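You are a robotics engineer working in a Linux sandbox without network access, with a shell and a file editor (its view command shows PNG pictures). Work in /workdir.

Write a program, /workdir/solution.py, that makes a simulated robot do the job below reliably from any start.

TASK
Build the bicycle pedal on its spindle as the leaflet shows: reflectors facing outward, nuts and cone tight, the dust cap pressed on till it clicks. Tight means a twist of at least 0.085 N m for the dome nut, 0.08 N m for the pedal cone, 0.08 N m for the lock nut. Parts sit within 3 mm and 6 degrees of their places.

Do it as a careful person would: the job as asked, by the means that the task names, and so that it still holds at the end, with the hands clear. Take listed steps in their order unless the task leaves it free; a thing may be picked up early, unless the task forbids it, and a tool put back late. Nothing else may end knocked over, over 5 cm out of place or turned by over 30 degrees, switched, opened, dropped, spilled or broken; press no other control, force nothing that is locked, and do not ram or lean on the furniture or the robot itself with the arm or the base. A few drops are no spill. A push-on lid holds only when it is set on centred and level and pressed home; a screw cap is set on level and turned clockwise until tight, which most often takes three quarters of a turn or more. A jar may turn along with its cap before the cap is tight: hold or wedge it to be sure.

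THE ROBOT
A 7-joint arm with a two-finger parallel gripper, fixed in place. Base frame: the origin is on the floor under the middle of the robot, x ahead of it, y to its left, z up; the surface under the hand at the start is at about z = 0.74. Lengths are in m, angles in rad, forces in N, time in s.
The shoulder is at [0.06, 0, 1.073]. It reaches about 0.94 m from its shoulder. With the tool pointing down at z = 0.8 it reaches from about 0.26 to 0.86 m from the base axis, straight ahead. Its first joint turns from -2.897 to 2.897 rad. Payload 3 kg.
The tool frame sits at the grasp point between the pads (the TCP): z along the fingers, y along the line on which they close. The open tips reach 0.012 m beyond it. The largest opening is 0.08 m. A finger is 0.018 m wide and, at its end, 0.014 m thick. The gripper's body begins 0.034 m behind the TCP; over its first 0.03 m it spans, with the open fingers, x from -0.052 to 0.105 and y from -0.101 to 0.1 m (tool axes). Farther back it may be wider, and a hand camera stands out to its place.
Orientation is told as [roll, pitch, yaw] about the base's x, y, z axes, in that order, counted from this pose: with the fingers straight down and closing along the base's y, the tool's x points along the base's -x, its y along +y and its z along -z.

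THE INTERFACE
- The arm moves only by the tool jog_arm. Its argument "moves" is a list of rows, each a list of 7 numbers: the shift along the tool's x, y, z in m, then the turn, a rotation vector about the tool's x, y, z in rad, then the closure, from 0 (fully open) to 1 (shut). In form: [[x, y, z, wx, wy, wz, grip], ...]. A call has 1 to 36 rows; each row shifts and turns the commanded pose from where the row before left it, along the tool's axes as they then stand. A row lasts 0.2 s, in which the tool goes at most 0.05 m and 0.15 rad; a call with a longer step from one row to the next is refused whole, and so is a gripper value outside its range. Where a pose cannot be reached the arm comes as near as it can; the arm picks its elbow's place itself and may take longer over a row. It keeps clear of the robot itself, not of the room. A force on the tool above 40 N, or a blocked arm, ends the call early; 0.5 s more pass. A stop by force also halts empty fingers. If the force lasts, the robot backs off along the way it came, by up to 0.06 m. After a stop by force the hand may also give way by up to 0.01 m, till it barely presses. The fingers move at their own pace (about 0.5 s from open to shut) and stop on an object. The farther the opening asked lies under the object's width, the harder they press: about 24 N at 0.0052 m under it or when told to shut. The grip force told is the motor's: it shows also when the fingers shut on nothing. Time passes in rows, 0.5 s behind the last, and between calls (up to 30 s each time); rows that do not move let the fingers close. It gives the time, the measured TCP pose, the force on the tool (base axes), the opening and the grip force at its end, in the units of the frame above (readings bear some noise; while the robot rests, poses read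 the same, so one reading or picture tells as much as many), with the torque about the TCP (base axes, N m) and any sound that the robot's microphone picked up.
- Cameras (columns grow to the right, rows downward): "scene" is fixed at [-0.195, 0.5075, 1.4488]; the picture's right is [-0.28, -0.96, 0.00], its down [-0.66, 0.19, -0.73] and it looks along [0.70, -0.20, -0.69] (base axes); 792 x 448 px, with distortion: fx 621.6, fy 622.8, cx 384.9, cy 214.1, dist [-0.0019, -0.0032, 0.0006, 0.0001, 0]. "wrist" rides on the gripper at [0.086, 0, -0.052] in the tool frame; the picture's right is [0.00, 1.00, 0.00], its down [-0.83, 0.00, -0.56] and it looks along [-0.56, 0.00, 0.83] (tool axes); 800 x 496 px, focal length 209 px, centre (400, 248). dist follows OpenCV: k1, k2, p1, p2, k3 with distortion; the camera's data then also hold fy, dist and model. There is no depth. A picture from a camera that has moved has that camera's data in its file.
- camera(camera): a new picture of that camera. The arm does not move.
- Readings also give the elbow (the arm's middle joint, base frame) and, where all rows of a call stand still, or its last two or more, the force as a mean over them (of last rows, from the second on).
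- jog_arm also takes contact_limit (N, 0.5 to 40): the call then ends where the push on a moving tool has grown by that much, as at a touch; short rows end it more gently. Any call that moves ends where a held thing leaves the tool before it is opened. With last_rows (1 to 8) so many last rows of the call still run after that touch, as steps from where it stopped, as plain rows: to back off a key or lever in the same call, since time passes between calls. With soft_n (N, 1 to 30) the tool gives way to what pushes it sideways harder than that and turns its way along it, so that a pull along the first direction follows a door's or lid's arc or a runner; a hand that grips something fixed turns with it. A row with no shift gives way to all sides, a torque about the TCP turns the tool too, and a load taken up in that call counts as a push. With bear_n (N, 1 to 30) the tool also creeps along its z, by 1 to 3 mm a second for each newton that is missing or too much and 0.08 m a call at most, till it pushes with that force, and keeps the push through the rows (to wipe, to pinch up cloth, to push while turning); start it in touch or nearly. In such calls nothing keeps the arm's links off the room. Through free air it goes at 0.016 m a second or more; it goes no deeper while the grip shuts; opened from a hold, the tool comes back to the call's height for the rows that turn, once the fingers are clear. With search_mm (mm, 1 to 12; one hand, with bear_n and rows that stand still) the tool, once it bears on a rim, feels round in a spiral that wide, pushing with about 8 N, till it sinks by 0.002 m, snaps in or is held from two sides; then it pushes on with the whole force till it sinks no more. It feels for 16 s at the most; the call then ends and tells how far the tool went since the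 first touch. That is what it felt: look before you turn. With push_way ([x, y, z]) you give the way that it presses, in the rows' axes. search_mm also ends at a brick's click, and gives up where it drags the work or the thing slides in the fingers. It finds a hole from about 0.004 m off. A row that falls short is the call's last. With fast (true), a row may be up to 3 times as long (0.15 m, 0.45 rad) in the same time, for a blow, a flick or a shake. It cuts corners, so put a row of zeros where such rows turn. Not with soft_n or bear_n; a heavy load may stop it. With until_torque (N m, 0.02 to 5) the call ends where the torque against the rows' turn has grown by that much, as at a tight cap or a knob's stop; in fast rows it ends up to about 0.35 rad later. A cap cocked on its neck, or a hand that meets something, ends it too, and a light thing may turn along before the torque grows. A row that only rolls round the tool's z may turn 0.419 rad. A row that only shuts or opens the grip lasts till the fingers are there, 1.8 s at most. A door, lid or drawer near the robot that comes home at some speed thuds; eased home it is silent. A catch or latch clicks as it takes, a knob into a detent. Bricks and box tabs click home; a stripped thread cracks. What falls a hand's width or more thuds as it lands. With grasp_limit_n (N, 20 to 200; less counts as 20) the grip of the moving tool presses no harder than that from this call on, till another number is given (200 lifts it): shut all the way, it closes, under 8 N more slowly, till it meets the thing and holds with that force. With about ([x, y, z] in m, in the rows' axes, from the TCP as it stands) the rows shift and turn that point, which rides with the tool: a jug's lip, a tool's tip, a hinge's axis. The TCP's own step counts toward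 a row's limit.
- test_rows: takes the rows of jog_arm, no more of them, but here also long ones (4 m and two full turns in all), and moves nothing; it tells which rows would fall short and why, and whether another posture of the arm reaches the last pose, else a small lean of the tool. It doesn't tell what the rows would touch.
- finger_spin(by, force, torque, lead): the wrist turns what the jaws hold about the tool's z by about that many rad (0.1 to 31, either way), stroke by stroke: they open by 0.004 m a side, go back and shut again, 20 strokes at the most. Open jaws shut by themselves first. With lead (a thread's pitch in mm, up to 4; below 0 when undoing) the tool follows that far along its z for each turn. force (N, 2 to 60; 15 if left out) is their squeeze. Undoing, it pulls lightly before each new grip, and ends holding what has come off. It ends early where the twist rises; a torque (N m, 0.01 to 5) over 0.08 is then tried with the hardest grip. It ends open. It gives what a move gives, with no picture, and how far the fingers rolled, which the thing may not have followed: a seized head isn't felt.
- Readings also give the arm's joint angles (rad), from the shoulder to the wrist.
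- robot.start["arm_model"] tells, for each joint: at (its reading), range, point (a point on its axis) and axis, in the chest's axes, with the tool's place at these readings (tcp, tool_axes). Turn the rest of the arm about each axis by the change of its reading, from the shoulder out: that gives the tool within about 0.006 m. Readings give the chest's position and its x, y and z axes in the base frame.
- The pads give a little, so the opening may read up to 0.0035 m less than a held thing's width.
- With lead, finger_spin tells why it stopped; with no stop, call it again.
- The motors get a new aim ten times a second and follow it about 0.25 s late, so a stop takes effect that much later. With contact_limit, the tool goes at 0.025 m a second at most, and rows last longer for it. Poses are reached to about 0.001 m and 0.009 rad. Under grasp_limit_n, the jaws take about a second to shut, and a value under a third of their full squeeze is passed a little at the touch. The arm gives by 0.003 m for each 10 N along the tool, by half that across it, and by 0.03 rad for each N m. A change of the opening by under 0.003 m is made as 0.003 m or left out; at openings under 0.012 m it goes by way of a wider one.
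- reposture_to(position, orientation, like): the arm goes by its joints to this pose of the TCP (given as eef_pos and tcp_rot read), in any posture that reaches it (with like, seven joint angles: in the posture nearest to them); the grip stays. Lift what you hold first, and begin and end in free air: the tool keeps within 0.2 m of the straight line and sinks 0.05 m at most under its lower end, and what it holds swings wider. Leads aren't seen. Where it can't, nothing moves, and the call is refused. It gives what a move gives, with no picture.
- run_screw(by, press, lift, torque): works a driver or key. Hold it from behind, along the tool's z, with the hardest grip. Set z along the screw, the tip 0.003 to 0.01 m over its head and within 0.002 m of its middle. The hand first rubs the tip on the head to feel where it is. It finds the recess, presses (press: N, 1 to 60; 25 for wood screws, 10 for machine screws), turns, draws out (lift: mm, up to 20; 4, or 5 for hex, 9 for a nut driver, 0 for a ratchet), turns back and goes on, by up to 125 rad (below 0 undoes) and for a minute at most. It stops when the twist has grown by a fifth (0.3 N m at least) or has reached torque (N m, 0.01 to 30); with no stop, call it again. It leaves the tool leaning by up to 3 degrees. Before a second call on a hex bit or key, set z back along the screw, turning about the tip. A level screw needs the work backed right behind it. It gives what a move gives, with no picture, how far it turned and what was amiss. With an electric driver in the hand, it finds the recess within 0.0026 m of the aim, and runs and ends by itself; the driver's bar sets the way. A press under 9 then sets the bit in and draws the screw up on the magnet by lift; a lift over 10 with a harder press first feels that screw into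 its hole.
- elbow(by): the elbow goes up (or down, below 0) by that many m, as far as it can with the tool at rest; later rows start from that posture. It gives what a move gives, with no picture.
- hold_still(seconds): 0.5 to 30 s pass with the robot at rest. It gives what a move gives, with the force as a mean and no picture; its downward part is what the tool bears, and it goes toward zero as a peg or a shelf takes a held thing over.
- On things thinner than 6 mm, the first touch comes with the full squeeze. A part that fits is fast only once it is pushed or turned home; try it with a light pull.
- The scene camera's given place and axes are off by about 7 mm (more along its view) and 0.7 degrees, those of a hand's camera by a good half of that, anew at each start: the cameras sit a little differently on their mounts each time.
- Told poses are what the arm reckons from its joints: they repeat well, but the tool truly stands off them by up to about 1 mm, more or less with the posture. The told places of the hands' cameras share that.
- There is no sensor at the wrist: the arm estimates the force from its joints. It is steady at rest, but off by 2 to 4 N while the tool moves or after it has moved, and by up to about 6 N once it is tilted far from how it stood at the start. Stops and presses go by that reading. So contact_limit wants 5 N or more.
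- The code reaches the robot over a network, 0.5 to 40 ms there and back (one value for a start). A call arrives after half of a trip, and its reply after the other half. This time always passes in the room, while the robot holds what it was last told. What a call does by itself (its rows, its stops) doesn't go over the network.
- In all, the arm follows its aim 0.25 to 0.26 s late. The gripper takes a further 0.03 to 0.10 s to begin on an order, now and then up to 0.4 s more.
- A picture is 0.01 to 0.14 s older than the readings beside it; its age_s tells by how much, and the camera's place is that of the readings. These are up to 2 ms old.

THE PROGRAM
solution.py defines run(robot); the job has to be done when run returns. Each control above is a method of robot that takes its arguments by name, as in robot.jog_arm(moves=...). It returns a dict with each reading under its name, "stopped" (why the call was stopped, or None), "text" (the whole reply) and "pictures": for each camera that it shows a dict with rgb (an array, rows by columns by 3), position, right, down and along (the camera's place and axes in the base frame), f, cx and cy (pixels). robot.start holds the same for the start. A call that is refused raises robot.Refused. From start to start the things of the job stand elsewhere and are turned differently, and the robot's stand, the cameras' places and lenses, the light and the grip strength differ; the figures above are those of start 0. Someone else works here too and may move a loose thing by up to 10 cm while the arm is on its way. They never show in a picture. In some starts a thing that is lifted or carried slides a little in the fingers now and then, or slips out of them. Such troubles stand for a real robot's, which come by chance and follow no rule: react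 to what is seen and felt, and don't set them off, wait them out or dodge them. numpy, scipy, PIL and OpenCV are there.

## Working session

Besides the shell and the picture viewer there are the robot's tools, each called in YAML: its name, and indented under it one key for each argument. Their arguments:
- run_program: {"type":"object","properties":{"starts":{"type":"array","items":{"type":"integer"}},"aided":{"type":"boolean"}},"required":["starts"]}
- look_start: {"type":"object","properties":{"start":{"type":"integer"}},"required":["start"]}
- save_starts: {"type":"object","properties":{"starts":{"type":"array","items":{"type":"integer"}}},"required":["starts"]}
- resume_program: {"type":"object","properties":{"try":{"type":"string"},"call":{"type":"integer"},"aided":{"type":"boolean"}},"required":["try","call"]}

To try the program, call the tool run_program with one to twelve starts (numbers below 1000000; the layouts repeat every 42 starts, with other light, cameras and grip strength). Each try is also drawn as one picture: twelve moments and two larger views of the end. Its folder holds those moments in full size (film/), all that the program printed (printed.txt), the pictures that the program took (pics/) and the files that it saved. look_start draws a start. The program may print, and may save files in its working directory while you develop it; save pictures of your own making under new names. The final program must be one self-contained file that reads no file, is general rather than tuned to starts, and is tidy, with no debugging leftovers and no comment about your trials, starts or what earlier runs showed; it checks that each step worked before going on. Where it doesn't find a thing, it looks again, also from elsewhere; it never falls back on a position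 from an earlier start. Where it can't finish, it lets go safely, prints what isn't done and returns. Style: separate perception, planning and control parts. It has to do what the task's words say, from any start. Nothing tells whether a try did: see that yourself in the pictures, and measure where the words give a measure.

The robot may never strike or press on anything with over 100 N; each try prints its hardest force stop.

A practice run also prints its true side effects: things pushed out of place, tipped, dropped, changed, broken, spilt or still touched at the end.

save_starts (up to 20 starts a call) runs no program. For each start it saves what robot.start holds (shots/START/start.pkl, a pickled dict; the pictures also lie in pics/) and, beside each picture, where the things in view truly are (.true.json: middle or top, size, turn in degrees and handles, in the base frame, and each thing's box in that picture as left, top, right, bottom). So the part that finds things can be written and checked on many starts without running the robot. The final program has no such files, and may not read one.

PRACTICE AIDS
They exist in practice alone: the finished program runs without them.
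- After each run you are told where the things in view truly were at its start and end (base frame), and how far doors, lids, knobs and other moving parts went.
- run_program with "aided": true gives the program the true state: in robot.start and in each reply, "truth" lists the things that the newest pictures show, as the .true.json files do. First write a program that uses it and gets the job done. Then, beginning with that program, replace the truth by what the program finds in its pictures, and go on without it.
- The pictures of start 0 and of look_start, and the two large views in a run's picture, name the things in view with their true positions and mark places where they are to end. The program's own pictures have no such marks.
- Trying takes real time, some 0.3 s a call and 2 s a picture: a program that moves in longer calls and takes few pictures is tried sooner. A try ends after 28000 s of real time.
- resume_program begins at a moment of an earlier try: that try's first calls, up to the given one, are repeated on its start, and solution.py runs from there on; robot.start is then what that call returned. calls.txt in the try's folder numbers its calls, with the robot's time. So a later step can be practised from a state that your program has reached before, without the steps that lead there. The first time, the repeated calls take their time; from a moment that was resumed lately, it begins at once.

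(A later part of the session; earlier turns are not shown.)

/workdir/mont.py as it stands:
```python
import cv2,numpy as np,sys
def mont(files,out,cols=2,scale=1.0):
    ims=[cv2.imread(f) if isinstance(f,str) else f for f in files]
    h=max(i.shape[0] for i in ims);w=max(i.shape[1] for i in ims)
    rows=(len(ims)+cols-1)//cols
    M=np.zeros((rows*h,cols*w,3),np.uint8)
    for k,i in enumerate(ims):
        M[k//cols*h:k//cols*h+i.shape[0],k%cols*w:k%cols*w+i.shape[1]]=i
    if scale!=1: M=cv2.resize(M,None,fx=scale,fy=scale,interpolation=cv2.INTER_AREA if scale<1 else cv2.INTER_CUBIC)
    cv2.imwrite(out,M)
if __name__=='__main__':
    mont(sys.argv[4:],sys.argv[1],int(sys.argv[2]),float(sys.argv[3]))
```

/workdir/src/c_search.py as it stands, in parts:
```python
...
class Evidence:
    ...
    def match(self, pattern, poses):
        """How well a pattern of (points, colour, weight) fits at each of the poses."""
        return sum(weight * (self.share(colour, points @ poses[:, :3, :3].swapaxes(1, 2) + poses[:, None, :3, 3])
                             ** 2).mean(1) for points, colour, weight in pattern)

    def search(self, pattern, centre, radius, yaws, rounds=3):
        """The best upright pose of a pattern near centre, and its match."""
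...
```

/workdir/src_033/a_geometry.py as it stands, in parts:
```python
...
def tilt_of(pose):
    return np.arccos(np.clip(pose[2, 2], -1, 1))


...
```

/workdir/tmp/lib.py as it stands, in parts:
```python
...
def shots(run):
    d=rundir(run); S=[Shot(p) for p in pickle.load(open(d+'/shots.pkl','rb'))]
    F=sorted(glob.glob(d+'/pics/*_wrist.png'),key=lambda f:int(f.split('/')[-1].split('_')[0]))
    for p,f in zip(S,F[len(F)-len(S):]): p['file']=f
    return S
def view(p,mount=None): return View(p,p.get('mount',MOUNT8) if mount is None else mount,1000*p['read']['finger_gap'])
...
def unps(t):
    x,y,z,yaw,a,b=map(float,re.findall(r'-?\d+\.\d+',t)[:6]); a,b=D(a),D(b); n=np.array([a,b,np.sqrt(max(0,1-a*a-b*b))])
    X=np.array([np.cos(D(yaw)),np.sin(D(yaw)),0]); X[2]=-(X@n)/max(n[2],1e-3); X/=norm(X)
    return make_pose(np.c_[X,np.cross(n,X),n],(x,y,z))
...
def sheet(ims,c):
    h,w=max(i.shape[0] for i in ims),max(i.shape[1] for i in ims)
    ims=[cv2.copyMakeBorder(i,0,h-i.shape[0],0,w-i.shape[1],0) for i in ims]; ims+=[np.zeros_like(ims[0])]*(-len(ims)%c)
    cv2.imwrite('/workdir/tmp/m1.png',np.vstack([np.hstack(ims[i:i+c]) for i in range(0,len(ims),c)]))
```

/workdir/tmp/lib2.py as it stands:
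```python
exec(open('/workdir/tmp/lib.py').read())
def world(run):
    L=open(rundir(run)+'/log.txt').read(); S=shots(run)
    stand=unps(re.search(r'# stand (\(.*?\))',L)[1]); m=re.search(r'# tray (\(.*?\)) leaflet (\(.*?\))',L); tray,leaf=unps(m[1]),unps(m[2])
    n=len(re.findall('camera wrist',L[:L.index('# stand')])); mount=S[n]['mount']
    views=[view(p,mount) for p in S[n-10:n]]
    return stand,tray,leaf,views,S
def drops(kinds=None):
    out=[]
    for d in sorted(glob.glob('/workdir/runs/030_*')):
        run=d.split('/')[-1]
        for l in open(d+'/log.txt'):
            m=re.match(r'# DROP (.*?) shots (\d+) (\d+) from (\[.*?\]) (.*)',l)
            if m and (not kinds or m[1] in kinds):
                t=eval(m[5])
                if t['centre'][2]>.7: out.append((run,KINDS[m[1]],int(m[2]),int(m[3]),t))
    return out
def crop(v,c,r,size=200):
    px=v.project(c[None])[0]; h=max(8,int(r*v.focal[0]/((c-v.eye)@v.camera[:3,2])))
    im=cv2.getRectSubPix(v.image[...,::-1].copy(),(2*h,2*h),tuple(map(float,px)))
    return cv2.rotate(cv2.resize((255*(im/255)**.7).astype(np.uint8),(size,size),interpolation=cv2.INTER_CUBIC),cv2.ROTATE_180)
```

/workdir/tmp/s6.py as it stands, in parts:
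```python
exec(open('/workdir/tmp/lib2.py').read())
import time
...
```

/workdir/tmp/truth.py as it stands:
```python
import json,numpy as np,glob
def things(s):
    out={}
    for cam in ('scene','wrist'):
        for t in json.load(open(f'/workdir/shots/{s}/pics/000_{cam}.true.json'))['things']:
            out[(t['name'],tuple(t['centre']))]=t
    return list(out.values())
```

```bash
cd /workdir; cat src/e_arm.py; grep -n "lowered to \[0.57" runs/034_start29/log.txt
```

```text
# ======================================================================================
# Control
# ======================================================================================

class Unfinished(Exception):
    """The job cannot be finished."""


class Setback(Exception):
    """A step went wrong in a way that another attempt may mend."""


class NoGrasp(Setback):
    """The hand cannot get at a part in the way that is needed."""


class Dropped(Setback):
    def __str__(self):
        return "the part has left the fingers"


class Arm:
    """Moves the hand to poses in the base frame, keeping track of the pose last commanded."""

    def __init__(self, robot):
        self.robot, self.reading = robot, robot.start
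        self.mount = CAMERA_MOUNT
        self.closure = float(np.clip(1 - self.gap / OPEN, 0, 1)) if self.reading["grasp_force"] < 5 else 1.0
        self.offset = np.zeros(3)
        self.aim = self.measured

    @property
    def gap(self):
        return 1000 * self.reading["finger_gap"]

    @property
    def force(self):
        return np.array(self.reading["wrist_force"])

    @property
    def measured(self):
        """The tool's pose by the last reading, shifted into the frame in which the hand camera is told."""
        axes = Rotation.from_euler("xyz", self.reading["tcp_rot"]).as_matrix() @ POINTING_DOWN[:3, :3]
        return make_pose(axes, 1000 * np.array(self.reading["eef_pos"]) + self.offset)

    def call(self, control, **arguments):
        try:
            return getattr(self.robot, control)(**arguments)
        except self.robot.Refused as refusal:
            raise Setback(f"the robot refused a call: {refusal}") from refusal

    def look(self):
        view = View(self.call("camera", camera="wrist")["pictures"]["wrist"], self.mount, self.gap)
        change = 0.8 * (view.tool - self.measured)[:3, 3]
        self.offset = self.offset + change
        self.aim = shift(*change) @ self.aim
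        return view

    def rows_to(self, goals, stride, sweep):
        """Rows that lead straight from goal to goal, and the commanded pose after each."""
        rows, poses = [], [self.aim]
        for goal in goals:
            start = poses[-1]
            count = path_length(start, goal, stride, sweep)
            for share in np.arange(1, count + 1) / count:
                step = inv(poses[-1]) @ between(start, goal, share)
                slide, swing = step[:3, 3].round(1), rotvec(step).round(3)
                rows.append([*map(float, slide / 1000), *map(float, swing), self.closure])
                poses.append(poses[-1] @ shift(*slide) @ turn(*swing))
        return rows, poses

    def can_reach(self, *goals):
        return "every row is in reach" in self.call("test_rows", moves=self.rows_to(goals, 200, 0.6)[0][:36])["text"]

    def raise_elbow(self):
        """The elbow drifts aside as the arm works, while the plans count on its being up."""
        way = wrist_of(self.aim) - SHOULDER
        aside = (1000 * np.array(self.reading["elbow"]) - SHOULDER) @ [-way[1], way[0], 0] / norm(way[:2])
        if abs(aside) > 60:
            self.reading = self.call("elbow", by=0.2)
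            note('  elbow %.0f -> %.0f' % (aside, (1000 * np.array(self.reading["elbow"]) - SHOULDER) @ [-way[1], way[0], 0] / norm(way[:2])), (self.measured - self.aim)[:3, 3].round(1))  #D

    def move(self, *goals, stride=40.0, sweep=0.14, sync=True, **limits):
        """Returns whether the hand came to the last goal without a stop."""
        rows, poses = self.rows_to(goals, stride, sweep)
        for first in range(0, len(rows), 36):
            self.reading = self.call("jog_arm", moves=rows[first:first + 36], **limits)
            stop = self.reading["stopped"]
            if stop:
                self.aim = self.stop_pose(poses[first:first + 37]) if "row's line" in stop else self.measured
                if "left the tool" in stop:
                    raise Dropped
                return False
        self.aim = poses[-1]
        slack = (self.measured - self.aim)[:3, 3]
        self.aim = shift(*(0.3 * slack * (sync and norm(slack) < 1.5))) @ self.aim
        return True

    def stop_pose(self, poses):
        """After a touch, the commanded pose is that point of the rows' path which lies nearest to the tool."""
        measured, options = self.measured, []
        for start, end in zip(poses, poses[1:]):
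            way, rest = (np.r_[step[:3, 3], 100 * rotvec(step)] for step in (inv(start) @ end, inv(start) @ measured))
            share = np.clip(way @ rest / max(way @ way, 1e-9), 0, 1)
            options.append((norm(rest - share * way), between(start, end, share)))
        miss, pose = min(options, key=lambda option: option[0])
        return pose if miss < 3 else measured

    def go(self, *goals, **options):
        """Moves through free air, and makes sure of having arrived."""
        for _ in range(3):
            if not self.move(*goals, goals[-1], **options):
                raise Setback(f"the arm was stopped: {self.reading['stopped']}")
            miss = inv(self.aim) @ self.measured
            if norm(miss[:3, 3]) < 1.6 and norm(rotvec(miss)) < 0.013:
                return
            self.aim, goals = self.measured, goals[-1:]
        if norm(miss[:3, 3]) > 4:
            raise Setback("the arm does not reach its goal")

    def reach_down(self, goal):
        """Lowers the open hand round a part, gently."""
        for _ in range(2):
            if self.move(goal, goal, goal, stride=4, contact_limit=9):
                break
        if norm((self.measured - goal)[:3, 3]) > 2.5:
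            raise Setback("the hand does not come down to the part")

    def press(self, goal, most):
        """Pushes down harder and harder at a pose, up to that many N. Returns whether something has clicked."""
        for depth in np.arange(0, 14, 1.5):
            free = self.move(shift(z=-depth) @ goal, shift(z=-depth) @ goal, stride=1.5, sync=False)
            note('  pressed', self.reading.get('heard'), self.force, (self.measured - goal)[:3, 3].round(1))  #D
            if "snap" in self.reading.get("heard", ""):
                return True
            if not free or self.force[2] > most or (self.measured - goal)[2, 3] < -3:
                break
        return False

    def jaws(self, gap):
        self.closure = float(np.clip(1 - gap / OPEN, 0, 1))
        self.reading = self.call("jog_arm", moves=[[0.0] * 6 + [self.closure]])

    def roll(self, angle):
        self.move(self.aim @ turn(z=angle), self.aim @ turn(z=angle))

    def strokes(self, count, angle, start):
        """Turns a nut clockwise stroke by stroke, beginning and ending with open jaws at the pose start."""
        def rows(roll, closure):
            return [[0.0] * 6 + [closure]] + [[0.0] * 5 + [roll / 3, closure]] * 3 + [[0.0] * 6 + [closure]]

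        for first in range(0, count, 3):
            stroke = rows(angle, 1.0) + rows(-angle, self.closure)
            self.reading = self.call("jog_arm", moves=stroke * min(3, count - first))
            if "thud" in self.reading.get("heard", ""):
                raise Setback("something has fallen")
            if self.reading["stopped"]:
                self.aim = self.measured
                self.jaws(OPEN * (1 - self.closure))
            self.go(start)

    def spin(self, start, **how):
        """A stroke of the robot's own nut turning, which ends with open jaws. Returns whether the twist was reached."""
        self.go(start)
        self.reading = self.call("finger_spin", **how)
        self.aim, self.closure = self.measured, float(np.clip(1 - self.gap / OPEN, 0, 1))
        note('  spin', how['torque'], self.reading['text'][self.reading['text'].find('fingers rolled'):][:64].replace('\n', ' '))  #D
        return "twist at the wrist rose" in self.reading["text"]
1391:#   lowered to [0.57 0.18 6.29] [-0.3  0.9 -3.1] False
```

```bash
cd /workdir; sed -n 1391,1500p runs/034_start29/log.txt | grep -v "^#" | cut -c1-190 | sed "s/{'by'.*'torque': 0.15}//" | head -62; echo; grep -n "spin 0.15" runs/034_start31/log.txt | head -20; n=$(grep -n "STEP lock" runs/034_start31/log.txt | cut -d: -f1); tail -n +$n runs/034_start31/log.txt | grep finger_spin | cut -c1-250
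```

```text
936 r2507 jog_arm {'moves': 9} t1843 [288.9 571.3 891.7] [0.005, -0.007, 1.566] F[-0.2, 1.5, -3.3] M[-0.02, -0.18, 0.17] g13.7/37 q-0.21
937 r2508 jog_arm {'moves': 1} t1844 [289.  571.2 891.9] [0.005, -0.008, 1.564] F[1.5, 1.9, -1.1] M[-0.15, -0.08, 0.18] g21.5/0 q-0.21
938 r2509 jog_arm {'moves': 9} t1846 [289.  570.6 887. ] [-0.004, -0.002, 2.618] F[1.5, 1.9, -0.2] M[-0.3, 0.04, 0.15] g21.5/0 q-0.03
939 r2517 jog_arm {'moves': 30} t1855 [288.9 571.  886.7] [0.0, 0.0, 2.612] F[1.3, 0.7, -0.1] M[-0.14, 0.0, 0.07] g21.5/0 q-0.04
940 r2518 jog_arm {'moves': 2} t1856 [288.9 571.  886.7] [0.0, 0.0, 2.611] F[1.2, 0.8, -0.1] M[-0.16, -0.01, 0.08] g21.5/0 q-0.04
941 r2526 jog_arm {'moves': 30} t1864 [289.1 570.9 887.1] [0.002, -0.003, 2.613] F[1.6, 1.9, -1.6] M[-0.2, 0.03, 0.12] g21.5/0 q-0.01
942 r2527 jog_arm {'moves': 2} t1865 [289.  570.9 887.1] [0.002, -0.003, 2.611] F[1.6, 1.9, -1.5] M[-0.21, 0.06, 0.12] g21.5/0 q-0.02
943 r2536 jog_arm {'moves': 30} t1873 [289.4 571.1 886.9] [0.002, -0.002, 2.614] F[-0.6, 1.3, -1.2] M[-0.28, -0.13, 0.09] g21.5/0 q-0.03
944 r2537 jog_arm {'moves': 2} t1874 [289.3 571.1 886.8] [0.002, -0.002, 2.613] F[-0.6, 1.4, -1.1] M[-0.3, -0.11, 0.12] g21.5/0 q-0.03
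945 r2545 jog_arm {'moves': 30} t1882 [288.7 570.9 887.2] [-0.002, 0.002, 2.613] F[0.4, 0.4, -1.1] M[0.08, -0.1, 0.02] g21.5/0 q-0.03
946 r2546 jog_arm {'moves': 2} t1883 [288.6 570.9 887.2] [-0.002, 0.002, 2.611] F[0.3, 0.3, -1.1] M[0.05, -0.1, 0.05] g21.5/0 q-0.03
947 r2555 jog_arm {'moves': 30} t1891 [288.8 571.4 887.6] [0.0, 0.0, 2.616] F[0.9, 0.7, -0.9] M[-0.11, -0.18, -0.17] g21.5/0 q-0.02
948 r2555 jog_arm {'moves': 2} t1892 [288.7 571.5 887.7] [0.0, 0.0, 2.612] F[0.8, 0.7, -1.0] M[-0.08, -0.19, -0.15] g21.5/0 q-0.02
949 r2565 jog_arm {'moves': 30} t1900 [288.8 571.7 887.5] [-0.003, -0.002, 2.616] F[0.2, 0.6, -2.0] M[-0.07, -0.08, 0.11] g21.5/0 q-0.01
950 r2565 jog_arm {'moves': 2} t1901 [288.9 571.2 886.9] [-0.003, -0.002, 2.613] F[-0.1, 1.1, -2.5] M[-0.11, -0.13, 0.09] g21.5/0 q-0.01
951 r2574 jog_arm {'moves': 30} t1909 [288.9 571.  887.4] [0.0, -0.002, 2.613] F[0.2, 0.7, -2.5] M[-0.24, -0.31, -0.06] g21.5/0 q-0.03
952 r2574 jog_arm {'moves': 2} t1910 [288.9 570.9 887.3] [0.0, -0.002, 2.609] F[0.3, 0.5, -2.4] M[-0.2, -0.3, -0.05] g21.5/0 q-0.03
953 r2584 jog_arm {'moves': 30} t1918 [289.1 571.5 886.9] [-0.002, 0.0, 2.613] F[3.1, 2.0, -2.5] M[-0.26, 0.09, 0.01] g21.5/0 q-0.02
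954 r2585 jog_arm {'moves': 2} t1919 [289.  571.5 886.9] [-0.002, 0.0, 2.611] F[3.3, 2.1, -2.6] M[-0.28, 0.09, 0.02] g21.5/0 q-0.02
955 r2595 jog_arm {'moves': 30} t1928 [289.5 571.5 887.2] [-0.002, 0.0, 2.616] F[0.5, 0.9, -2.0] M[-0.11, -0.12, 0.26] g21.5/0 q-0.03
956 r2595 jog_arm {'moves': 2} t1928 [289.3 571.5 887.1] [-0.001, 0.0, 2.613] F[0.5, 0.9, -2.1] M[-0.11, -0.11, 0.25] g21.5/0 q-0.03
957 r2604 jog_arm {'moves': 30} t1936 [289.2 571.1 887.6] [-0.003, -0.002, 2.616] F[0.4, 1.5, -1.0] M[-0.17, -0.09, -0.02] g21.5/0 q-0.01
958 r2604 jog_arm {'moves': 2} t1938 [289.1 571.1 887.4] [-0.003, -0.002, 2.613] F[0.4, 1.4, -1.0] M[-0.15, -0.1, -0.01] g21.5/0 q-0.01
959 r2611 jog_arm {'moves': 20} t1943 [289.4 571.1 887.5] [-0.002, 0.0, 2.613] F[-0.5, 2.7, -1.6] M[-0.4, -0.22, 0.14] g21.5/0 q0.00
960 r2611 jog_arm {'moves': 2} t1944 [289.4 571.1 887.4] [-0.002, 0.0, 2.61] F[-0.4, 2.5, -1.5] M[-0.41, -0.21, 0.12] g21.5/0 q0.00
961 r2612 jog_arm {'moves': 2} t1945 [289.4 571.1 887.4] [-0.002, 0.0, 2.61] F[-0.5, 2.5, -1.5] M[-0.4, -0.21, 0.14] g21.5/0 q0.00
962 r2618 finger_spin  t1951 [289.3 571.2 887.5] [0.0, -0.004, 1.566] F[2.1, 2.2, -1.2] M[-0.29, 0.17, 0.19] g22.6/0 q0.03 {'fingers ro
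963 r2619 jog_arm {'moves': 9} t1953 [288.9 571.5 887.2] [-0.002, 0.002, 2.618] F[1.3, 2.1, -2.1] M[-0.24, 0.08, 0.09] g22.6/0 q0.23
964 r2625 finger_spin  t1959 [288.9 571.2 887.2] [0.003, 0.0, 1.569] F[2.7, 0.5, -2.5] M[-0.14, 0.18, 0.08] g22.6/0 q0.19 {'fingers rol
965 r2626 jog_arm {'moves': 9} t1962 [289.1 571.3 886.9] [0.002, 0.005, 2.62] F[0.5, 1.2, -2.3] M[-0.45, -0.03, -0.01] g22.6/0 q0.38
966 r2634 finger_spin  t1968 [288.8 571.  887.2] [0.001, 0.0, 1.571] F[0.6, 0.5, -1.5] M[-0.02, 0.02, 0.08] g22.6/0 q0.29 {'fingers rol
967 r2635 jog_arm {'moves': 9} t1970 [289.8 570.9 886.9] [0.002, 0.005, 2.616] F[1.9, 2.9, -0.7] M[-0.29, 0.1, 0.2] g22.6/0 q0.47
968 r2643 finger_spin  t1976 [289.5 570.7 887.1] [-0.004, 0.003, 1.569] F[1.5, -0.2, -2.9] M[-0.06, 0.08, 0.14] g22.6/0 q0.35 {'fingers
969 r2644 jog_arm {'moves': 9} t1978 [289.  571.5 887.5] [-0.003, 0.0, 2.62] F[1.3, 0.4, -2.3] M[-0.15, -0.14, 0.09] g22.6/0 q0.55
970 r2651 finger_spin  t1985 [289.3 571.4 887.5] [0.0, -0.005, 1.571] F[0.2, 1.3, -2.6] M[-0.18, -0.18, 0.02] g22.6/0 q0.40 {'fingers r
971 r2652 jog_arm {'moves': 9} t1987 [288.3 570.6 886.5] [0.0, 0.0, 2.613] F[1.3, 0.4, -0.7] M[0.03, -0.11, -0.07] g22.6/0 q0.59
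972 r2660 finger_spin  t1993 [289.  571.3 886.3] [0.0, 0.0, 1.569] F[0.8, 0.1, -1.9] M[0.02, -0.1, 0.2] g22.6/0 q0.41 {'fingers rolled'
973 r2661 jog_arm {'moves': 9} t1995 [289.  571.3 887.5] [0.0, 0.004, 2.616] F[0.9, 0.0, -2.4] M[0.04, -0.19, 0.18] g22.6/0 q0.59
974 r2670 finger_spin  t2001 [289.1 571.  887.7] [0.0, 0.0, 1.571] F[0.4, 1.4, -2.0] M[0.0, -0.15, 0.13] g22.6/0 q0.42 {'fingers rolled
975 r2671 jog_arm {'moves': 9} t2004 [288.8 570.9 887.3] [0.0, 0.003, 2.613] F[0.7, 1.6, -2.4] M[-0.16, -0.11, 0.02] g22.6/0 q0.60
976 r2677 finger_spin  t2010 [289.2 570.9 887.1] [0.0, -0.002, 1.569] F[0.1, 0.4, -1.5] M[0.1, -0.23, 0.18] g22.6/0 q0.42 {'fingers rol
977 r2679 jog_arm {'moves': 9} t2012 [289.  571.1 887. ] [0.002, 0.002, 2.616] F[0.2, 0.8, -2.1] M[0.02, -0.19, 0.2] g22.6/0 q0.61
978 r2684 finger_spin  t2018 [289.6 571.  887.7] [0.004, 0.003, 1.569] F[1.2, 0.1, -0.7] M[-0.16, -0.14, 0.18] g22.6/0 q0.43 {'fingers 
979 r2685 jog_arm {'moves': 9} t2020 [288.8 571.1 886.4] [0.003, 0.007, 2.614] F[1.7, 0.3, -3.0] M[0.01, -0.21, 0.19] g22.6/0 q0.61
980 r2691 finger_spin  t2026 [289.1 571.5 886.8] [-0.002, 0.002, 1.567] F[1.7, 0.2, -1.7] M[0.06, 0.15, 0.12] g22.6/0 q0.43 {'fingers r
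981 r2692 jog_arm {'moves': 9} t2028 [288.9 571.2 886.9] [0.003, 0.002, 2.618] F[0.3, 1.7, -1.4] M[0.02, -0.27, 0.17] g22.6/0 q0.62
982 r2698 finger_spin  t2035 [289.1 571.2 887.2] [0.0, 0.002, 1.569] F[1.9, -0.8, -2.1] M[0.06, 0.05, 0.2] g22.6/0 q0.44 {'fingers roll
983 r2699 jog_arm {'moves': 9} t2037 [289.6 571.3 887.1] [-0.003, 0.002, 2.618] F[1.1, 1.1, -2.4] M[-0.09, -0.18, 0.1] g22.6/0 q0.62
984 r2705 finger_spin  t2043 [289.2 571.3 887.4] [-0.002, -0.002, 1.569] F[1.3, 0.8, -2.0] M[-0.15, -0.1, 0.13] g22.6/0 q0.44 {'fingers
985 r2706 jog_arm {'moves': 9} t2046 [288.9 571.1 887.5] [0.002, 0.0, 2.621] F[0.1, 1.0, -1.6] M[-0.07, -0.01, 0.18] g22.6/0 q0.63
986 r2714 finger_spin  t2052 [289.1 570.9 887.6] [0.0, 0.0, 1.567] F[0.1, 2.2, -1.1] M[-0.2, -0.19, 0.09] g22.6/0 q0.45 {'fingers rolle
987 r2715 jog_arm {'moves': 9} t2055 [289.  570.8 887.1] [-0.002, 0.005, 2.62] F[1.2, 1.2, -2.5] M[-0.31, 0.01, -0.02] g22.6/0 q0.63
988 r2721 finger_spin  t2061 [289.1 570.8 887.2] [0.0, 0.0, 1.569] F[0.3, 2.1, -0.7] M[-0.23, 0.12, 0.02] g22.6/0 q0.45 {'fingers rolle
989 r2722 jog_arm {'moves': 9} t2063 [289.1 570.5 886.4] [-0.001, 0.005, 2.62] F[0.1, 0.3, -2.0] M[-0.06, -0.05, 0.17] g22.6/0 q0.63
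990 r2727 finger_spin  t2069 [289.5 570.5 886.6] [0.0, 0.0, 1.574] F[0.7, 0.3, -2.6] M[-0.03, -0.25, 0.27] g22.6/0 q0.45 {'fingers roll
991 r2728 jog_arm {'moves': 9} t2072 [289.8 571.3 887.2] [-0.002, 0.003, 2.611] F[1.4, 1.7, -2.1] M[-0.26, -0.06, 0.25] g22.6/0 q0.63
992 r2733 finger_spin  t2078 [288.9 571.5 887.3] [-0.002, 0.002, 1.569] F[2.6, 1.5, -1.7] M[-0.1, 0.12, 0.09] g22.6/0 q0.45 {'fingers r
993 r2734 jog_arm {'moves': 9} t2080 [290.  571.1 886.4] [0.002, 0.0, 2.614] F[2.2, 1.0, -2.5] M[-0.23, 0.07, -0.04] g22.6/0 q0.64
994 r2740 finger_spin  t2086 [289.7 570.7 886.7] [0.004, -0.005, 1.569] F[0.0, 1.9, -1.9] M[-0.2, -0.16, 0.06] g22.6/0 q0.46 {'fingers 
995 r2740 jog_arm {'moves': 9} t2088 [289.  571.7 887.8] [0.0, 0.003, 2.618] F[-0.1, 0.7, -1.8] M[-0.23, -0.3, 0.03] g22.6/0 q0.64
996 r2749 finger_spin  t2094 [289.1 572.  887.3] [0.0, 0.003, 1.568] F[-0.5, 1.9, -0.7] M[-0.23, -0.14, 0.19] g22.6/0 q0.46 {'fingers r
997 r2751 jog_arm {'moves': 9} t2096 [288.4 571.1 887.5] [-0.001, 0.007, 2.615] F[0.8, 1.0, -1.5] M[-0.17, 0.03, 0.04] g22.6/0 q0.64

1168:#   spin 0.15 fingers rolled: 1.047 strokes: 1
1171:#   spin 0.15 fingers rolled: 1.047 strokes: 1
1174:#   spin 0.15 fingers rolled: 1.047 strokes: 2
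1177:#   spin 0.15 fingers rolled: 1.047 strokes: 1
1180:#   spin 0.15 fingers rolled: 0.017 strokes: 2 stopped: the twist at the wrist
1186:#   spin 0.15 fingers rolled: 0.995 strokes: 4 stopped: the twist at the wrist
776 r2649 finger_spin {'by': 1.0471975511965976, 'lead': 1.0, 'torque': 0.15} t1780 [288.9 571.5 887.4] [-0.002, 0.003, 1.567] F[-0.4, 1.0, 0.5] M[-0.01, -0.12, -0.04] g22.9/0 q0.29 {'fingers rolled': 1.047, 'strokes': 1}
778 r2658 finger_spin {'by': 1.0471975511965976, 'lead': 1.0, 'torque': 0.15} t1788 [288.8 571.8 887.1] [-0.002, -0.002, 1.566] F[0.2, 0.5, 0.7] M[-0.01, 0.02, -0.07] g22.9/0 q0.36 {'fingers rolled': 1.047, 'strokes': 1}
780 r2674 finger_spin {'by': 1.0471975511965976, 'lead': 1.0, 'torque': 0.15} t1805 [289.2 571.3 886.7] [0.007, 0.002, 2.039] F[0.5, -0.2, 0.6] M[-0.01, 0.14, -0.05] g22.6/0 q0.49 {'fingers rolled': 1.047, 'strokes': 2}
782 r2683 finger_spin {'by': 1.0471975511965976, 'lead': 1.0, 'torque': 0.15} t1814 [288.8 571.7 887.5] [0.0, 0.001, 1.571] F[-0.2, 1.4, -0.1] M[0.06, -0.07, 0.03] g23.9/0 q0.41 {'fingers rolled': 1.047, 'strokes': 1}
784 r2693 finger_spin {'by': 1.0471975511965976, 'lead': 1.0, 'torque': 0.15} t1827 [288.7 571.8 887.4] [0.0, 0.005, 2.597] F[-0.4, 1.5, 0.7] M[-0.03, -0.03, 0.05] g22.9/0 q0.59 {'fingers rolled': 0.017, 'strokes': 2}
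786 r2708 finger_spin {'by': 1.0471975511965976, 'lead': 1.0, 'torque': 0.21} t1844 [288.9 571.4 887.9] [0.0, 0.001, 1.581] F[1.0, 0.2, -0.9] M[0.09, 0.15, 0.07] g23.7/0 q0.46 {'fingers rolled': 1.047, 'strokes': 3}
788 r2728 finger_spin {'by': 1.0471975511965976, 'lead': 1.0, 'torque': 0.15} t1867 [288.8 571.6 887.4] [0.0, 0.0, 1.562] F[1.0, 0.5, -0.5] M[0.08, 0.1, 0.01] g22.9/0 q0.46 {'fingers rolled': 0.995, 'strokes': 4}
```

```bash
cd /workdir; grep -n heard runs/034_start29/log.txt | sed 's/.*heard/heard/' | sort | uniq -c; grep -n "heard" runs/034_start29/log.txt | tail -3 | cut -c1-200; cat > tmp/a1.py <<'E'
exec(open('/workdir/tmp/lib.py').read())
S=shots('034_start29')
for i,p in enumerate(S[-40:]):
    t=[t for t in p['truth'] if t['name'] in('lock nut','pedal cone')] if isinstance(p['truth'],list) else p['truth']
    print(len(S)-40+i,p['tag'],[(x['name'],{k:v for k,v in x.items() if k not in('name','box','size','handles')}) for x in t] if isinstance(t,list) else str(t)[:300])
E
python tmp/a1.py 2>&1 | cut -c1-260 | tail -24
```

```text
      1 heard': 'thud', 'stopped in row 14': 'the held thing left the tool; the commanded pose is now the measured one'}
      1 heard': 'thud', 'stopped in row 17': 'the held thing left the tool; the commanded pose is now the measured one'}
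      2 heard': 'thud'}
364:260 r587 jog_arm {'moves': 9} t426 [234.8 642.2 992.4] [-0.005, 0.0, 1.827] F[0.8, 1.9, -1.5] M[-0.24, 0.03, 0.04] g34.3/0 q-0.05 {'heard': 'thud'}
1187:802 r2337 jog_arm {'moves': 24} t1650 [440.  521.6 931.5] [-0.005, 0.003, 1.447] F[1.2, 0.8, -0.3] M[-0.02, -0.03, 0.26] g0.0/28 q0.21 {'heard': 'thud', 'stopped in row 14': 'the held thing left 
1254:842 r2388 jog_arm {'moves': 25} t1714 [259.8 663.3 879.2] [0.004, 0.536, 2.602] F[0.4, 1.6, -2.1] M[-0.25, -0.25, 0.0] g0.0/29 q-0.12 {'heard': 'thud', 'stopped in row 17': 'the held thing left t
203 lock nut gripped [('pedal cone', {'centre': [0.288, 0.571, 0.868], 'yaw': 52.0, 'tilt': 0, 'foot_top_z': [0.863, 0.873]}), ('lock nut', {'centre': [0.138, 0.724, 0.744], 'yaw': 56.0, 'tilt': 180, 'foot_top_z': [0.74, 0.748]})]
204 lock nut hover [('pedal cone', {'centre': [0.288, 0.571, 0.868], 'yaw': 52.0, 'tilt': 0, 'foot_top_z': [0.863, 0.873]}), ('lock nut', {'centre': [0.288, 0.571, 0.896], 'yaw': 89.0, 'tilt': 180, 'foot_top_z': [0.892, 0.9]})]
205 1004 [('pedal cone', {'centre': [0.288, 0.571, 0.868], 'yaw': 52.0, 'tilt': 0, 'foot_top_z': [0.863, 0.873]}), ('lock nut', {'centre': [0.288, 0.571, 0.877], 'yaw': 150.0, 'tilt': 180, 'foot_top_z': [0.873, 0.881]})]
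206 1006 [('pedal cone', {'centre': [0.288, 0.571, 0.868], 'yaw': 52.0, 'tilt': 0, 'foot_top_z': [0.863, 0.873]}), ('lock nut', {'centre': [0.288, 0.571, 0.877], 'yaw': 150.0, 'tilt': 180, 'foot_top_z': [0.873, 0.881]})]
207 1009 [('pedal cone', {'centre': [0.288, 0.571, 0.868], 'yaw': 52.0, 'tilt': 0, 'foot_top_z': [0.863, 0.873]}), ('lock nut', {'centre': [0.288, 0.571, 0.877], 'yaw': 150.0, 'tilt': 180, 'foot_top_z': [0.873, 0.881]})]
208 1011 [('pedal cone', {'centre': [0.288, 0.571, 0.868], 'yaw': 52.0, 'tilt': 0, 'foot_top_z': [0.863, 0.873]}), ('lock nut', {'centre': [0.288, 0.571, 0.877], 'yaw': 150.0, 'tilt': 180, 'foot_top_z': [0.873, 0.881]})]
209 1060 [('pedal cone', {'centre': [0.288, 0.571, 0.868], 'yaw': 52.0, 'tilt': 0, 'foot_top_z': [0.863, 0.873]}), ('lock nut', {'centre': [0.289, 0.571, 0.877], 'yaw': 30.0, 'tilt': 180, 'foot_top_z': [0.873, 0.881]})]
210 1062 [('pedal cone', {'centre': [0.288, 0.571, 0.868], 'yaw': 52.0, 'tilt': 0, 'foot_top_z': [0.863, 0.873]}), ('lock nut', {'centre': [0.289, 0.571, 0.877], 'yaw': 30.0, 'tilt': 180, 'foot_top_z': [0.873, 0.881]})]
211 1065 [('pedal cone', {'centre': [0.288, 0.571, 0.868], 'yaw': 52.0, 'tilt': 0, 'foot_top_z': [0.863, 0.873]}), ('lock nut', {'centre': [0.289, 0.571, 0.877], 'yaw': 30.0, 'tilt': 180, 'foot_top_z': [0.873, 0.881]})]
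212 1067 [('pedal cone', {'centre': [0.288, 0.571, 0.868], 'yaw': 52.0, 'tilt': 0, 'foot_top_z': [0.863, 0.873]}), ('lock nut', {'centre': [0.289, 0.571, 0.877], 'yaw': 30.0, 'tilt': 180, 'foot_top_z': [0.873, 0.881]})]
213 1116 [('pedal cone', {'centre': [0.288, 0.571, 0.868], 'yaw': 52.0, 'tilt': 0, 'foot_top_z': [0.863, 0.873]}), ('lock nut', {'centre': [0.289, 0.571, 0.877], 'yaw': -90.0, 'tilt': 180, 'foot_top_z': [0.873, 0.881]})]
214 1118 [('pedal cone', {'centre': [0.288, 0.571, 0.868], 'yaw': 52.0, 'tilt': 0, 'foot_top_z': [0.863, 0.873]}), ('lock nut', {'centre': [0.289, 0.571, 0.877], 'yaw': -90.0, 'tilt': 180, 'foot_top_z': [0.873, 0.881]})]
215 1121 [('pedal cone', {'centre': [0.288, 0.571, 0.868], 'yaw': 52.0, 'tilt': 0, 'foot_top_z': [0.863, 0.873]}), ('lock nut', {'centre': [0.289, 0.571, 0.877], 'yaw': -90.0, 'tilt': 180, 'foot_top_z': [0.873, 0.881]})]
216 1123 [('pedal cone', {'centre': [0.288, 0.571, 0.868], 'yaw': 52.0, 'tilt': 0, 'foot_top_z': [0.863, 0.873]}), ('lock nut', {'centre': [0.289, 0.571, 0.877], 'yaw': -90.0, 'tilt': 180, 'foot_top_z': [0.873, 0.881]})]
217 1172 [('pedal cone', {'centre': [0.288, 0.571, 0.868], 'yaw': 52.0, 'tilt': 0, 'foot_top_z': [0.863, 0.873]}), ('lock nut', {'centre': [0.289, 0.571, 0.877], 'yaw': 150.0, 'tilt': 180, 'foot_top_z': [0.873, 0.881]})]
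218 1174 [('pedal cone', {'centre': [0.288, 0.571, 0.868], 'yaw': 52.0, 'tilt': 0, 'foot_top_z': [0.863, 0.873]}), ('lock nut', {'centre': [0.289, 0.571, 0.877], 'yaw': 150.0, 'tilt': 180, 'foot_top_z': [0.873, 0.881]})]
219 1177 [('pedal cone', {'centre': [0.288, 0.571, 0.868], 'yaw': 52.0, 'tilt': 0, 'foot_top_z': [0.863, 0.873]}), ('lock nut', {'centre': [0.289, 0.571, 0.877], 'yaw': 150.0, 'tilt': 180, 'foot_top_z': [0.873, 0.881]})]
220 1179 [('pedal cone', {'centre': [0.288, 0.571, 0.868], 'yaw': 52.0, 'tilt': 0, 'foot_top_z': [0.863, 0.873]}), ('lock nut', {'centre': [0.289, 0.571, 0.877], 'yaw': 150.0, 'tilt': 180, 'foot_top_z': [0.873, 0.881]})]
221 1228 [('pedal cone', {'centre': [0.288, 0.571, 0.868], 'yaw': 52.0, 'tilt': 0, 'foot_top_z': [0.863, 0.873]}), ('lock nut', {'centre': [0.289, 0.571, 0.877], 'yaw': 30.0, 'tilt': 180, 'foot_top_z': [0.873, 0.881]})]
222 1230 [('pedal cone', {'centre': [0.288, 0.571, 0.868], 'yaw': 52.0, 'tilt': 0, 'foot_top_z': [0.863, 0.873]}), ('lock nut', {'centre': [0.289, 0.571, 0.877], 'yaw': 30.0, 'tilt': 180, 'foot_top_z': [0.873, 0.881]})]
223 1233 [('pedal cone', {'centre': [0.288, 0.571, 0.868], 'yaw': 52.0, 'tilt': 0, 'foot_top_z': [0.863, 0.873]}), ('lock nut', {'centre': [0.289, 0.571, 0.877], 'yaw': 30.0, 'tilt': 180, 'foot_top_z': [0.873, 0.881]})]
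224 1235 [('pedal cone', {'centre': [0.288, 0.571, 0.868], 'yaw': 52.0, 'tilt': 0, 'foot_top_z': [0.863, 0.873]}), ('lock nut', {'centre': [0.289, 0.571, 0.877], 'yaw': 30.0, 'tilt': 180, 'foot_top_z': [0.873, 0.881]})]
225 1284 [('pedal cone', {'centre': [0.288, 0.571, 0.868], 'yaw': 52.0, 'tilt': 0, 'foot_top_z': [0.863, 0.873]}), ('lock nut', {'centre': [0.288, 0.572, 0.877], 'yaw': -90.0, 'tilt': 180, 'foot_top_z': [0.873, 0.881]})]
226 1286 [('pedal cone', {'centre': [0.288, 0.571, 0.868], 'yaw': 52.0, 'tilt': 0, 'foot_top_z': [0.863, 0.873]}), ('lock nut', {'centre': [0.288, 0.572, 0.877], 'yaw': -90.0, 'tilt': 180, 'foot_top_z': [0.873, 0.881]})]
```

```bash
cd /workdir; cat > tmp/a2.py <<'E'
exec(open('/workdir/tmp/lib2.py').read())
S=shots('034_start29'); ims=[]
for i,p in enumerate(S):
    t=[t for t in p['truth'] if t['name']=='lock nut']
    if not t or i>205: continue
    t=t[0]; v=view(p); c=1000*np.array(t['centre'])
    if norm(v.eye-c)<135: ims.append((i,t['tilt'],crop(v,c,14,260)))
print([(i,t) for i,t,_ in ims])
out=[]
for i,t,im in ims:
    if t in(0,180): cv2.putText(im,'%d tilt %d'%(i,t),(4,16),0,.55,(0,255,255),2); out.append(im)
sheet(out[:10],5)
E
python tmp/a2.py; cat > tmp/a3.py <<'E'
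exec(open('/workdir/tmp/lib2.py').read())
for d in sorted(glob.glob('/workdir/runs/03[34]_*')):
    run=d.split('/')[-1]; S=shots(run); shot=0; last=None
    lines=open(d+'/log.txt').read().split('\n')
    for n,l in enumerate(lines):
        m=re.search(r'camera wrist shot (\d+)',l)
        if m: shot=int(m[1])
        if l.startswith('#  took reflector'): last=l
        if 'in flight' in l: fl=l; fs=shot
        m=re.match(r'#  put down reflector (\(.*\)) lean (.*)',l)
        if m and tilt_of(unps(m[1]))<.5:
            P=unps(m[1])
            def tr(k):
                c=[t for t in S[k]['truth'] if t['name']=='pedal reflector']
                t=min(c,key=lambda t:norm(1000*np.array(t['centre'][:2])-P[:2,3])); return t['centre'],t['tilt']
            print(run,last[18:60],'|',m[1][-16:],'lean',m[2],'| flight',tr(fs)[1],'after',tr(shot+1),fl[14:70])
E
python tmp/a3.py
```

```text
[(157, 0), (158, 0), (165, 0), (166, 0), (171, 0), (172, 0), (182, 90), (183, 90), (193, 90), (194, 90), (195, 90), (197, 90), (198, 90), (199, 145), (203, 180), (204, 180), (205, 180)]
033_start19 gap 16.0 lean 0 twist 82 hold (0.31 0.35 - |  tilt -0.3 -0.1) lean -1 | flight 1 after ([0.067, 0.733, 0.77], 0)  change [ 0.02 -0.09  0.02] [0.1 0.1 0.2] 0.84 0.84 <- 0
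033_start19 gap 15.0 lean -49 twist 180 hold (-25.40 0 | .8 tilt 0.4 1.0) lean 43 | flight 3 after ([0.055, 0.744, 0.77], 0)  change [-1.09  0.02  1.1 ] [ 0.  -0.4  0.1] 0.86 0.86 <
033_start20 gap 15.9 lean 0 twist 51 hold (-0.36 0.15  | 8 tilt 0.1 -0.3) lean -1 | flight 0 after ([0.725, 0.078, 0.77], 1)  change [-0.47 -0.03  0.01] [ 0.1 -0.5  0. ] 0.81 0.81 <
033_start20 gap 15.9 lean 1 twist 48 hold (-0.45 0.77  |  tilt -0.6 -0.3) lean 1 | flight 0 after ([0.455, 0.232, 0.77], 0)  change [-0.2  -0.06  0.12] [ 0.1 -0.2  0.8] 0.78 0.78 <
033_start22 gap 14.7 lean -44 twist 89 hold (-25.05 -0 | 3 tilt -0.7 0.3) lean 40 | flight 175 after ([0.746, -0.028, 0.743], 90)  change [-1.16  0.15  1.66] [-0.  -0.4  0.3] 0.95 0.92 <
033_start22 gap 15.0 lean -47 twist -90 hold (-23.61 - | 1 tilt -0.1 0.1) lean 40 | flight 3 after ([0.705, -0.083, 0.743], 90)  change [-0.45  0.09  0.47] [ 0.  -0.   0.2] 0.96 0.95 <
033_start22 gap 14.7 lean -53 twist -90 hold (-20.75 0 | 3 tilt -0.2 0.0) lean 38 | flight 1 after ([0.726, -0.073, 0.77], 0)  change [-0.19 -0.11  0.51] [ 0.  -0.5 -0.2] 0.86 0.86 <
034_start20 gap 15.4 lean -53 twist 94 hold (-24.58 -0 | 3 tilt -0.0 0.4) lean 41 | flight 176 after ([0.48, 0.385, 0.743], 90)  change [-0.15 -0.15 -0.04] [ 0.1  0.  -0.1] 0.84 0.80 <
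034_start20 gap 14.8 lean -49 twist 149 hold (-22.43 0 | 1 tilt 0.4 -0.5) lean 42 | flight 179 after ([0.513, 0.386, 0.769], 180)  change [ 0.24 -0.05 -0.06] [-0.   0.8 -0.1] 0.73 0.70 <
034_start20 gap 15.9 lean 0 twist -60 hold (0.98 -0.28 | .5 tilt 0.6 0.2) lean -1 | flight 179 after ([0.498, 0.39, 0.77], 180)  change [0.13 0.06 0.01] [-0.   0.2  0. ] 0.75 0.75 <- 0
034_start20 gap 15.9 lean 1 twist -60 hold (0.47 0.32  | 1 tilt 0.1 -0.0) lean -1 | flight 179 after ([0.532, 0.38, 0.743], 90)  change [-0.09 -0.03 -0.02] [ 0.  -0.1 -0.4] 0.76 0.76 <
034_start20 gap 14.8 lean -52 twist 89 hold (-21.41 0. |  tilt -0.1 -0.8) lean 40 | flight 178 after ([0.465, 0.231, 0.77], 180)  change [-0.69 -0.07  0.64] [-0.  -0.2 -0.2] 0.87 0.87 <
034_start24 gap 14.6 lean -44 twist -90 hold (-22.51 0 | .0 tilt 0.6 0.7) lean 36 | flight 171 after ([0.017, 0.738, 0.743], 90)  change [-1.81  0.54  2.57] [-0.1 -1.   1.2] 0.75 0.74 <
034_start26 gap 15.1 lean -53 twist 120 hold (-23.69 - | 1 tilt -0.2 0.6) lean 42 | flight 174 after ([0.187, 0.692, 0.743], 90)  change [-1.09 -0.    1.35] [ 0.  -0.4  0.1] 0.90 0.89 <
034_start26 gap 14.9 lean -52 twist 150 hold (-22.00 1 | 5 tilt 0.4 -1.1) lean 41 | flight 3 after ([0.203, 0.715, 0.77], 0)  change [-0.19 -0.04  0.29] [-0.  -0.2 -0.1] 0.81 0.81 <
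034_start30 gap 15.0 lean -45 twist 180 hold (-26.01 0 | .3 tilt 0.2 0.0) lean 38 | flight 173 after ([-0.003, 0.768, 0.743], 90)  change [-0.27 -0.19  0.11] [-0.   0.  -0.5] 0.79 0.75 <
034_start30 gap 14.6 lean -44 twist 119 hold (-24.23 0 | 5 tilt -0.1 0.2) lean 40 | flight 174 after ([-0.045, 0.727, 0.743], 90)  change [-0.04 -0.16  0.31] [ 0.   0.3 -0.2] 0.71 0.71 <
034_start32 gap 14.8 lean -46 twist 90 hold (-23.95 -0 |  tilt -0.4 -0.3) lean 36 | flight 179 after ([0.048, 0.7, 0.743], 90)  change [-3.12  0.    4.91] [ 0.  -4.9  0.1] 0.77 0.71 <
034_start32 gap 14.8 lean -44 twist 60 hold (-25.23 0. | .5 tilt 1.3 0.2) lean 40 | flight 175 after ([0.048, 0.697, 0.743], 90)  change [-2.    0.04  3.  ] [-0.  -0.6 -0. ] 0.73 0.65 <
```

View /workdir/tmp/m1.png

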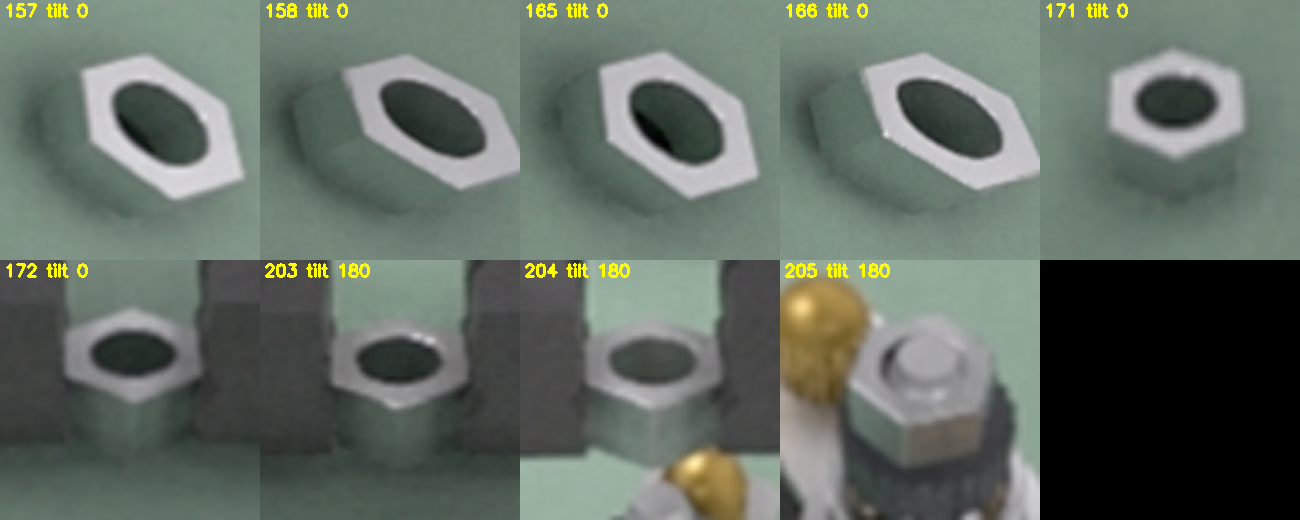

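```bash
cd /workdir; sed -n '/^def settle/,$p' src/c_search.py | head -5; grep -n "^def \|^class " src/b_fitting.py src/c_search.py | cut -c1-140; cat src/b_fitting.py | sed -n '/^def fit_pose/,$p'
```

```text
def settle(kind, guesses, views, screens, restarts=ROUND_ABOUT):
    """The pose of a resting part that the nearest views bear out best, and its agreement with them.

    A part that is thought to be upright has to look much better upside down before that is believed.
    """
src/b_fitting.py:7:class View:
src/b_fitting.py:81:def nudged(pose, step):
src/b_fitting.py:86:def edge_equations(view, shape, pose, things, reach):
src/b_fitting.py:100:def robust_step(misses, weights, slopes, reach, sigma, so_far):
src/b_fitting.py:115:def fit_pose(shape, guess, views, sigma=ON_TABLE, reaches=FINE, things=(), axes=np.eye(3), pivot=np.eye(4)):
src/b_fitting.py:132:def agreement(shape, pose, views, things=()):
src/b_fitting.py:138:def best_of(results):
src/b_fitting.py:142:def best_fit(shape, guesses, views, sigma, things=(), restarts=(), bonus=lambda pose: 0, **how):
src/b_fitting.py:160:def fit_mount(stand, mount, views, reaches, swing):
src/b_fitting.py:175:def calibrate(stand, near, far):
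src/c_search.py:19:def table_rgb(views):
src/c_search.py:26:def colour_map(image, colour):
src/c_search.py:36:def grid(centre, radius, step):
src/c_search.py:41:def blurred(level, spread):
src/c_search.py:45:def peaks(points, level, least):
src/c_search.py:50:class Evidence:
src/c_search.py:121:def probes(shape, pose, near, far, count=70, tops_only=False):
src/c_search.py:133:def rim(corners, margin, z=0.0, count=12):
src/c_search.py:140:def stand_pattern():
src/c_search.py:145:def tray_pattern():
src/c_search.py:152:def leaflet_pattern():
src/c_search.py:164:def on_table(point):
src/c_search.py:168:def on_ground(points, fixtures):
src/c_search.py:175:def table_top(evidence, centre):
src/c_search.py:184:def find_work(evidence, centre, radius):
src/c_search.py:195:def refined(evidence, pattern, pose):
src/c_search.py:199:def follow_tray(tray, views):
src/c_search.py:207:def find_leaflet(evidence, stand):
src/c_search.py:216:def own_points(kind, pose):
src/c_search.py:223:def part_pattern(kind, rest):
src/c_search.py:228:def surroundings(shape, pose, margin=9.0):
src/c_search.py:234:def lowest(shape, pose):
src/c_search.py:238:def lookalikes(kind, pose):
src/c_search.py:247:def hollowness(kind, pose, views, screens):
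src/c_search.py:266:def settle(kind, guesses, views, screens, restarts=ROUND_ABOUT):
src/c_search.py:289:def search_near(evidence, kind, rest, seed):
src/c_search.py:297:def standing_sightings(evidence, kind, seeds, screens):
src/c_search.py:310:def find_parts(views, parts, centre, table, screens):
src/c_search.py:329:def fresh_patches(evidence, earlier, kind, ground, table):
src/c_search.py:337:def stray_sightings(evidence, earlier, kind, seeds, table, screens):
src/c_search.py:361:def stowed_sighting(part, tray, views, screens):
src/c_search.py:373:def hold_at_rest(kind, pose, view, screens):
src/c_search.py:391:def hold_in_flight(kind, hold, view, screens):
src/c_search.py:405:def colour_shares(evidence, colour, points, screens=()):
src/c_search.py:414:def fit_seated(kind, seat, views, screens):
def fit_pose(shape, guess, views, sigma=ON_TABLE, reaches=FINE, things=(), axes=np.eye(3), pivot=np.eye(4)):
    """Pulls a shape's edges onto those of the pictures.

    sigma is the guess's spread along axes, and about axes through the shape's own point pivot.
    """
    basis = np.kron(np.eye(2), axes)
    total = np.zeros(6)
    for reach in (*reaches, None):
        pose = nudged(guess @ pivot, basis @ total) @ inv(pivot)
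        if reach is None:
            return pose
        misses, weights, slopes = map(np.concatenate, zip(*(edge_equations(v, shape, pose, things, reach)
                                                            for v in views)))
        slopes[:, 3:6] -= np.cross((pose @ pivot - pose)[:3, 3], slopes[:, :3])
        total += robust_step(misses, weights, slopes[:, :6] @ basis, reach, np.asarray(sigma, float), total)


def agreement(shape, pose, views, things=()):
    """The share of a shape's edges that the pictures show where they should be (0 to 1)."""
    misses, weights, _ = map(np.concatenate, zip(*(edge_equations(v, shape, pose, things, 1.5) for v in views)))
    return np.sum(np.sqrt(weights) * np.exp(-(misses / 0.8) ** 2)) / max(len(misses), 25)


def best_of(results):
    return max(results, key=lambda result: result[-1], default=(None, 0.0))


def best_fit(shape, guesses, views, sigma, things=(), restarts=(), bonus=lambda pose: 0, **how):
    """The pose that agrees best, a bonus counted in, and its agreement.

    A fit may catch on a neighbouring edge, so the best ones are begun anew, shifted by each of the restarts.
    """
    def fitted(guess, reaches):
        pose = fit_pose(shape, guess, views, sigma, reaches, things, **how)
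        return pose, agreement(shape, pose, views, things) + bonus(pose)

    def leaders(count):
        return [pose for pose, _ in sorted(results, key=lambda result: -result[1])[:count]]

    results = [fitted(guess, reaches) for guess in guesses for reaches in ((5, 3.5, 2.5), (2.5, 2))]
    results += [fitted(shift(*restart) @ pose, (2.5, 2)) for pose in leaders(2) for restart in restarts]
    pose, merit = best_of(fitted(pose, FINE) for pose in leaders(4))
    return pose, merit - bonus(pose)


def fit_mount(stand, mount, views, reaches, swing):
    """Pulls the stand's pose and the hand camera's mount onto the views; returns both, and their agreement."""
    sigma = np.array([20, 20, 0.02, 1e-5, 1e-5, 0.5, 10, 10, 10, swing, swing, swing])
    total = np.zeros(12)
    for reach in (*reaches, None):
        pose, true_mount = nudged(stand, total[:6]), mount @ shift(*total[6:9]) @ turn(*total[9:])
        for view in views:
            view.camera = view.tool @ true_mount
        if reach is None:
            return pose, true_mount, agreement(STAND, pose, views)
        misses, weights, slopes = map(np.concatenate, zip(*(edge_equations(v, STAND, pose, (), reach)
                                                            for v in views)))
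        total += robust_step(misses, weights, slopes, reach, sigma, total)


def calibrate(stand, near, far):
    """Finds the stand's pose and the hand camera's true mount together, from views round the stand and from afar."""
    guesses = [CAMERA_MOUNT @ shift(x, y, z) for x in (-4, 0, 4) for y in (-4, 0, 4) for z in (-7, 0, 7)]
    rough = sorted((fit_mount(stand, mount, near, (5, 4, 3, 2.5), 3e-4) for mount in guesses), key=lambda r: -r[2])
    stand, mount, _ = best_of(fit_mount(*result[:2], near, (3, 2.5, 2, 1.5), 0.002) for result in rough[:4])
    return fit_mount(stand, mount, near + far, (2.5, 2, 2, 1.5, 1.5, 1.5), 0.01)
```

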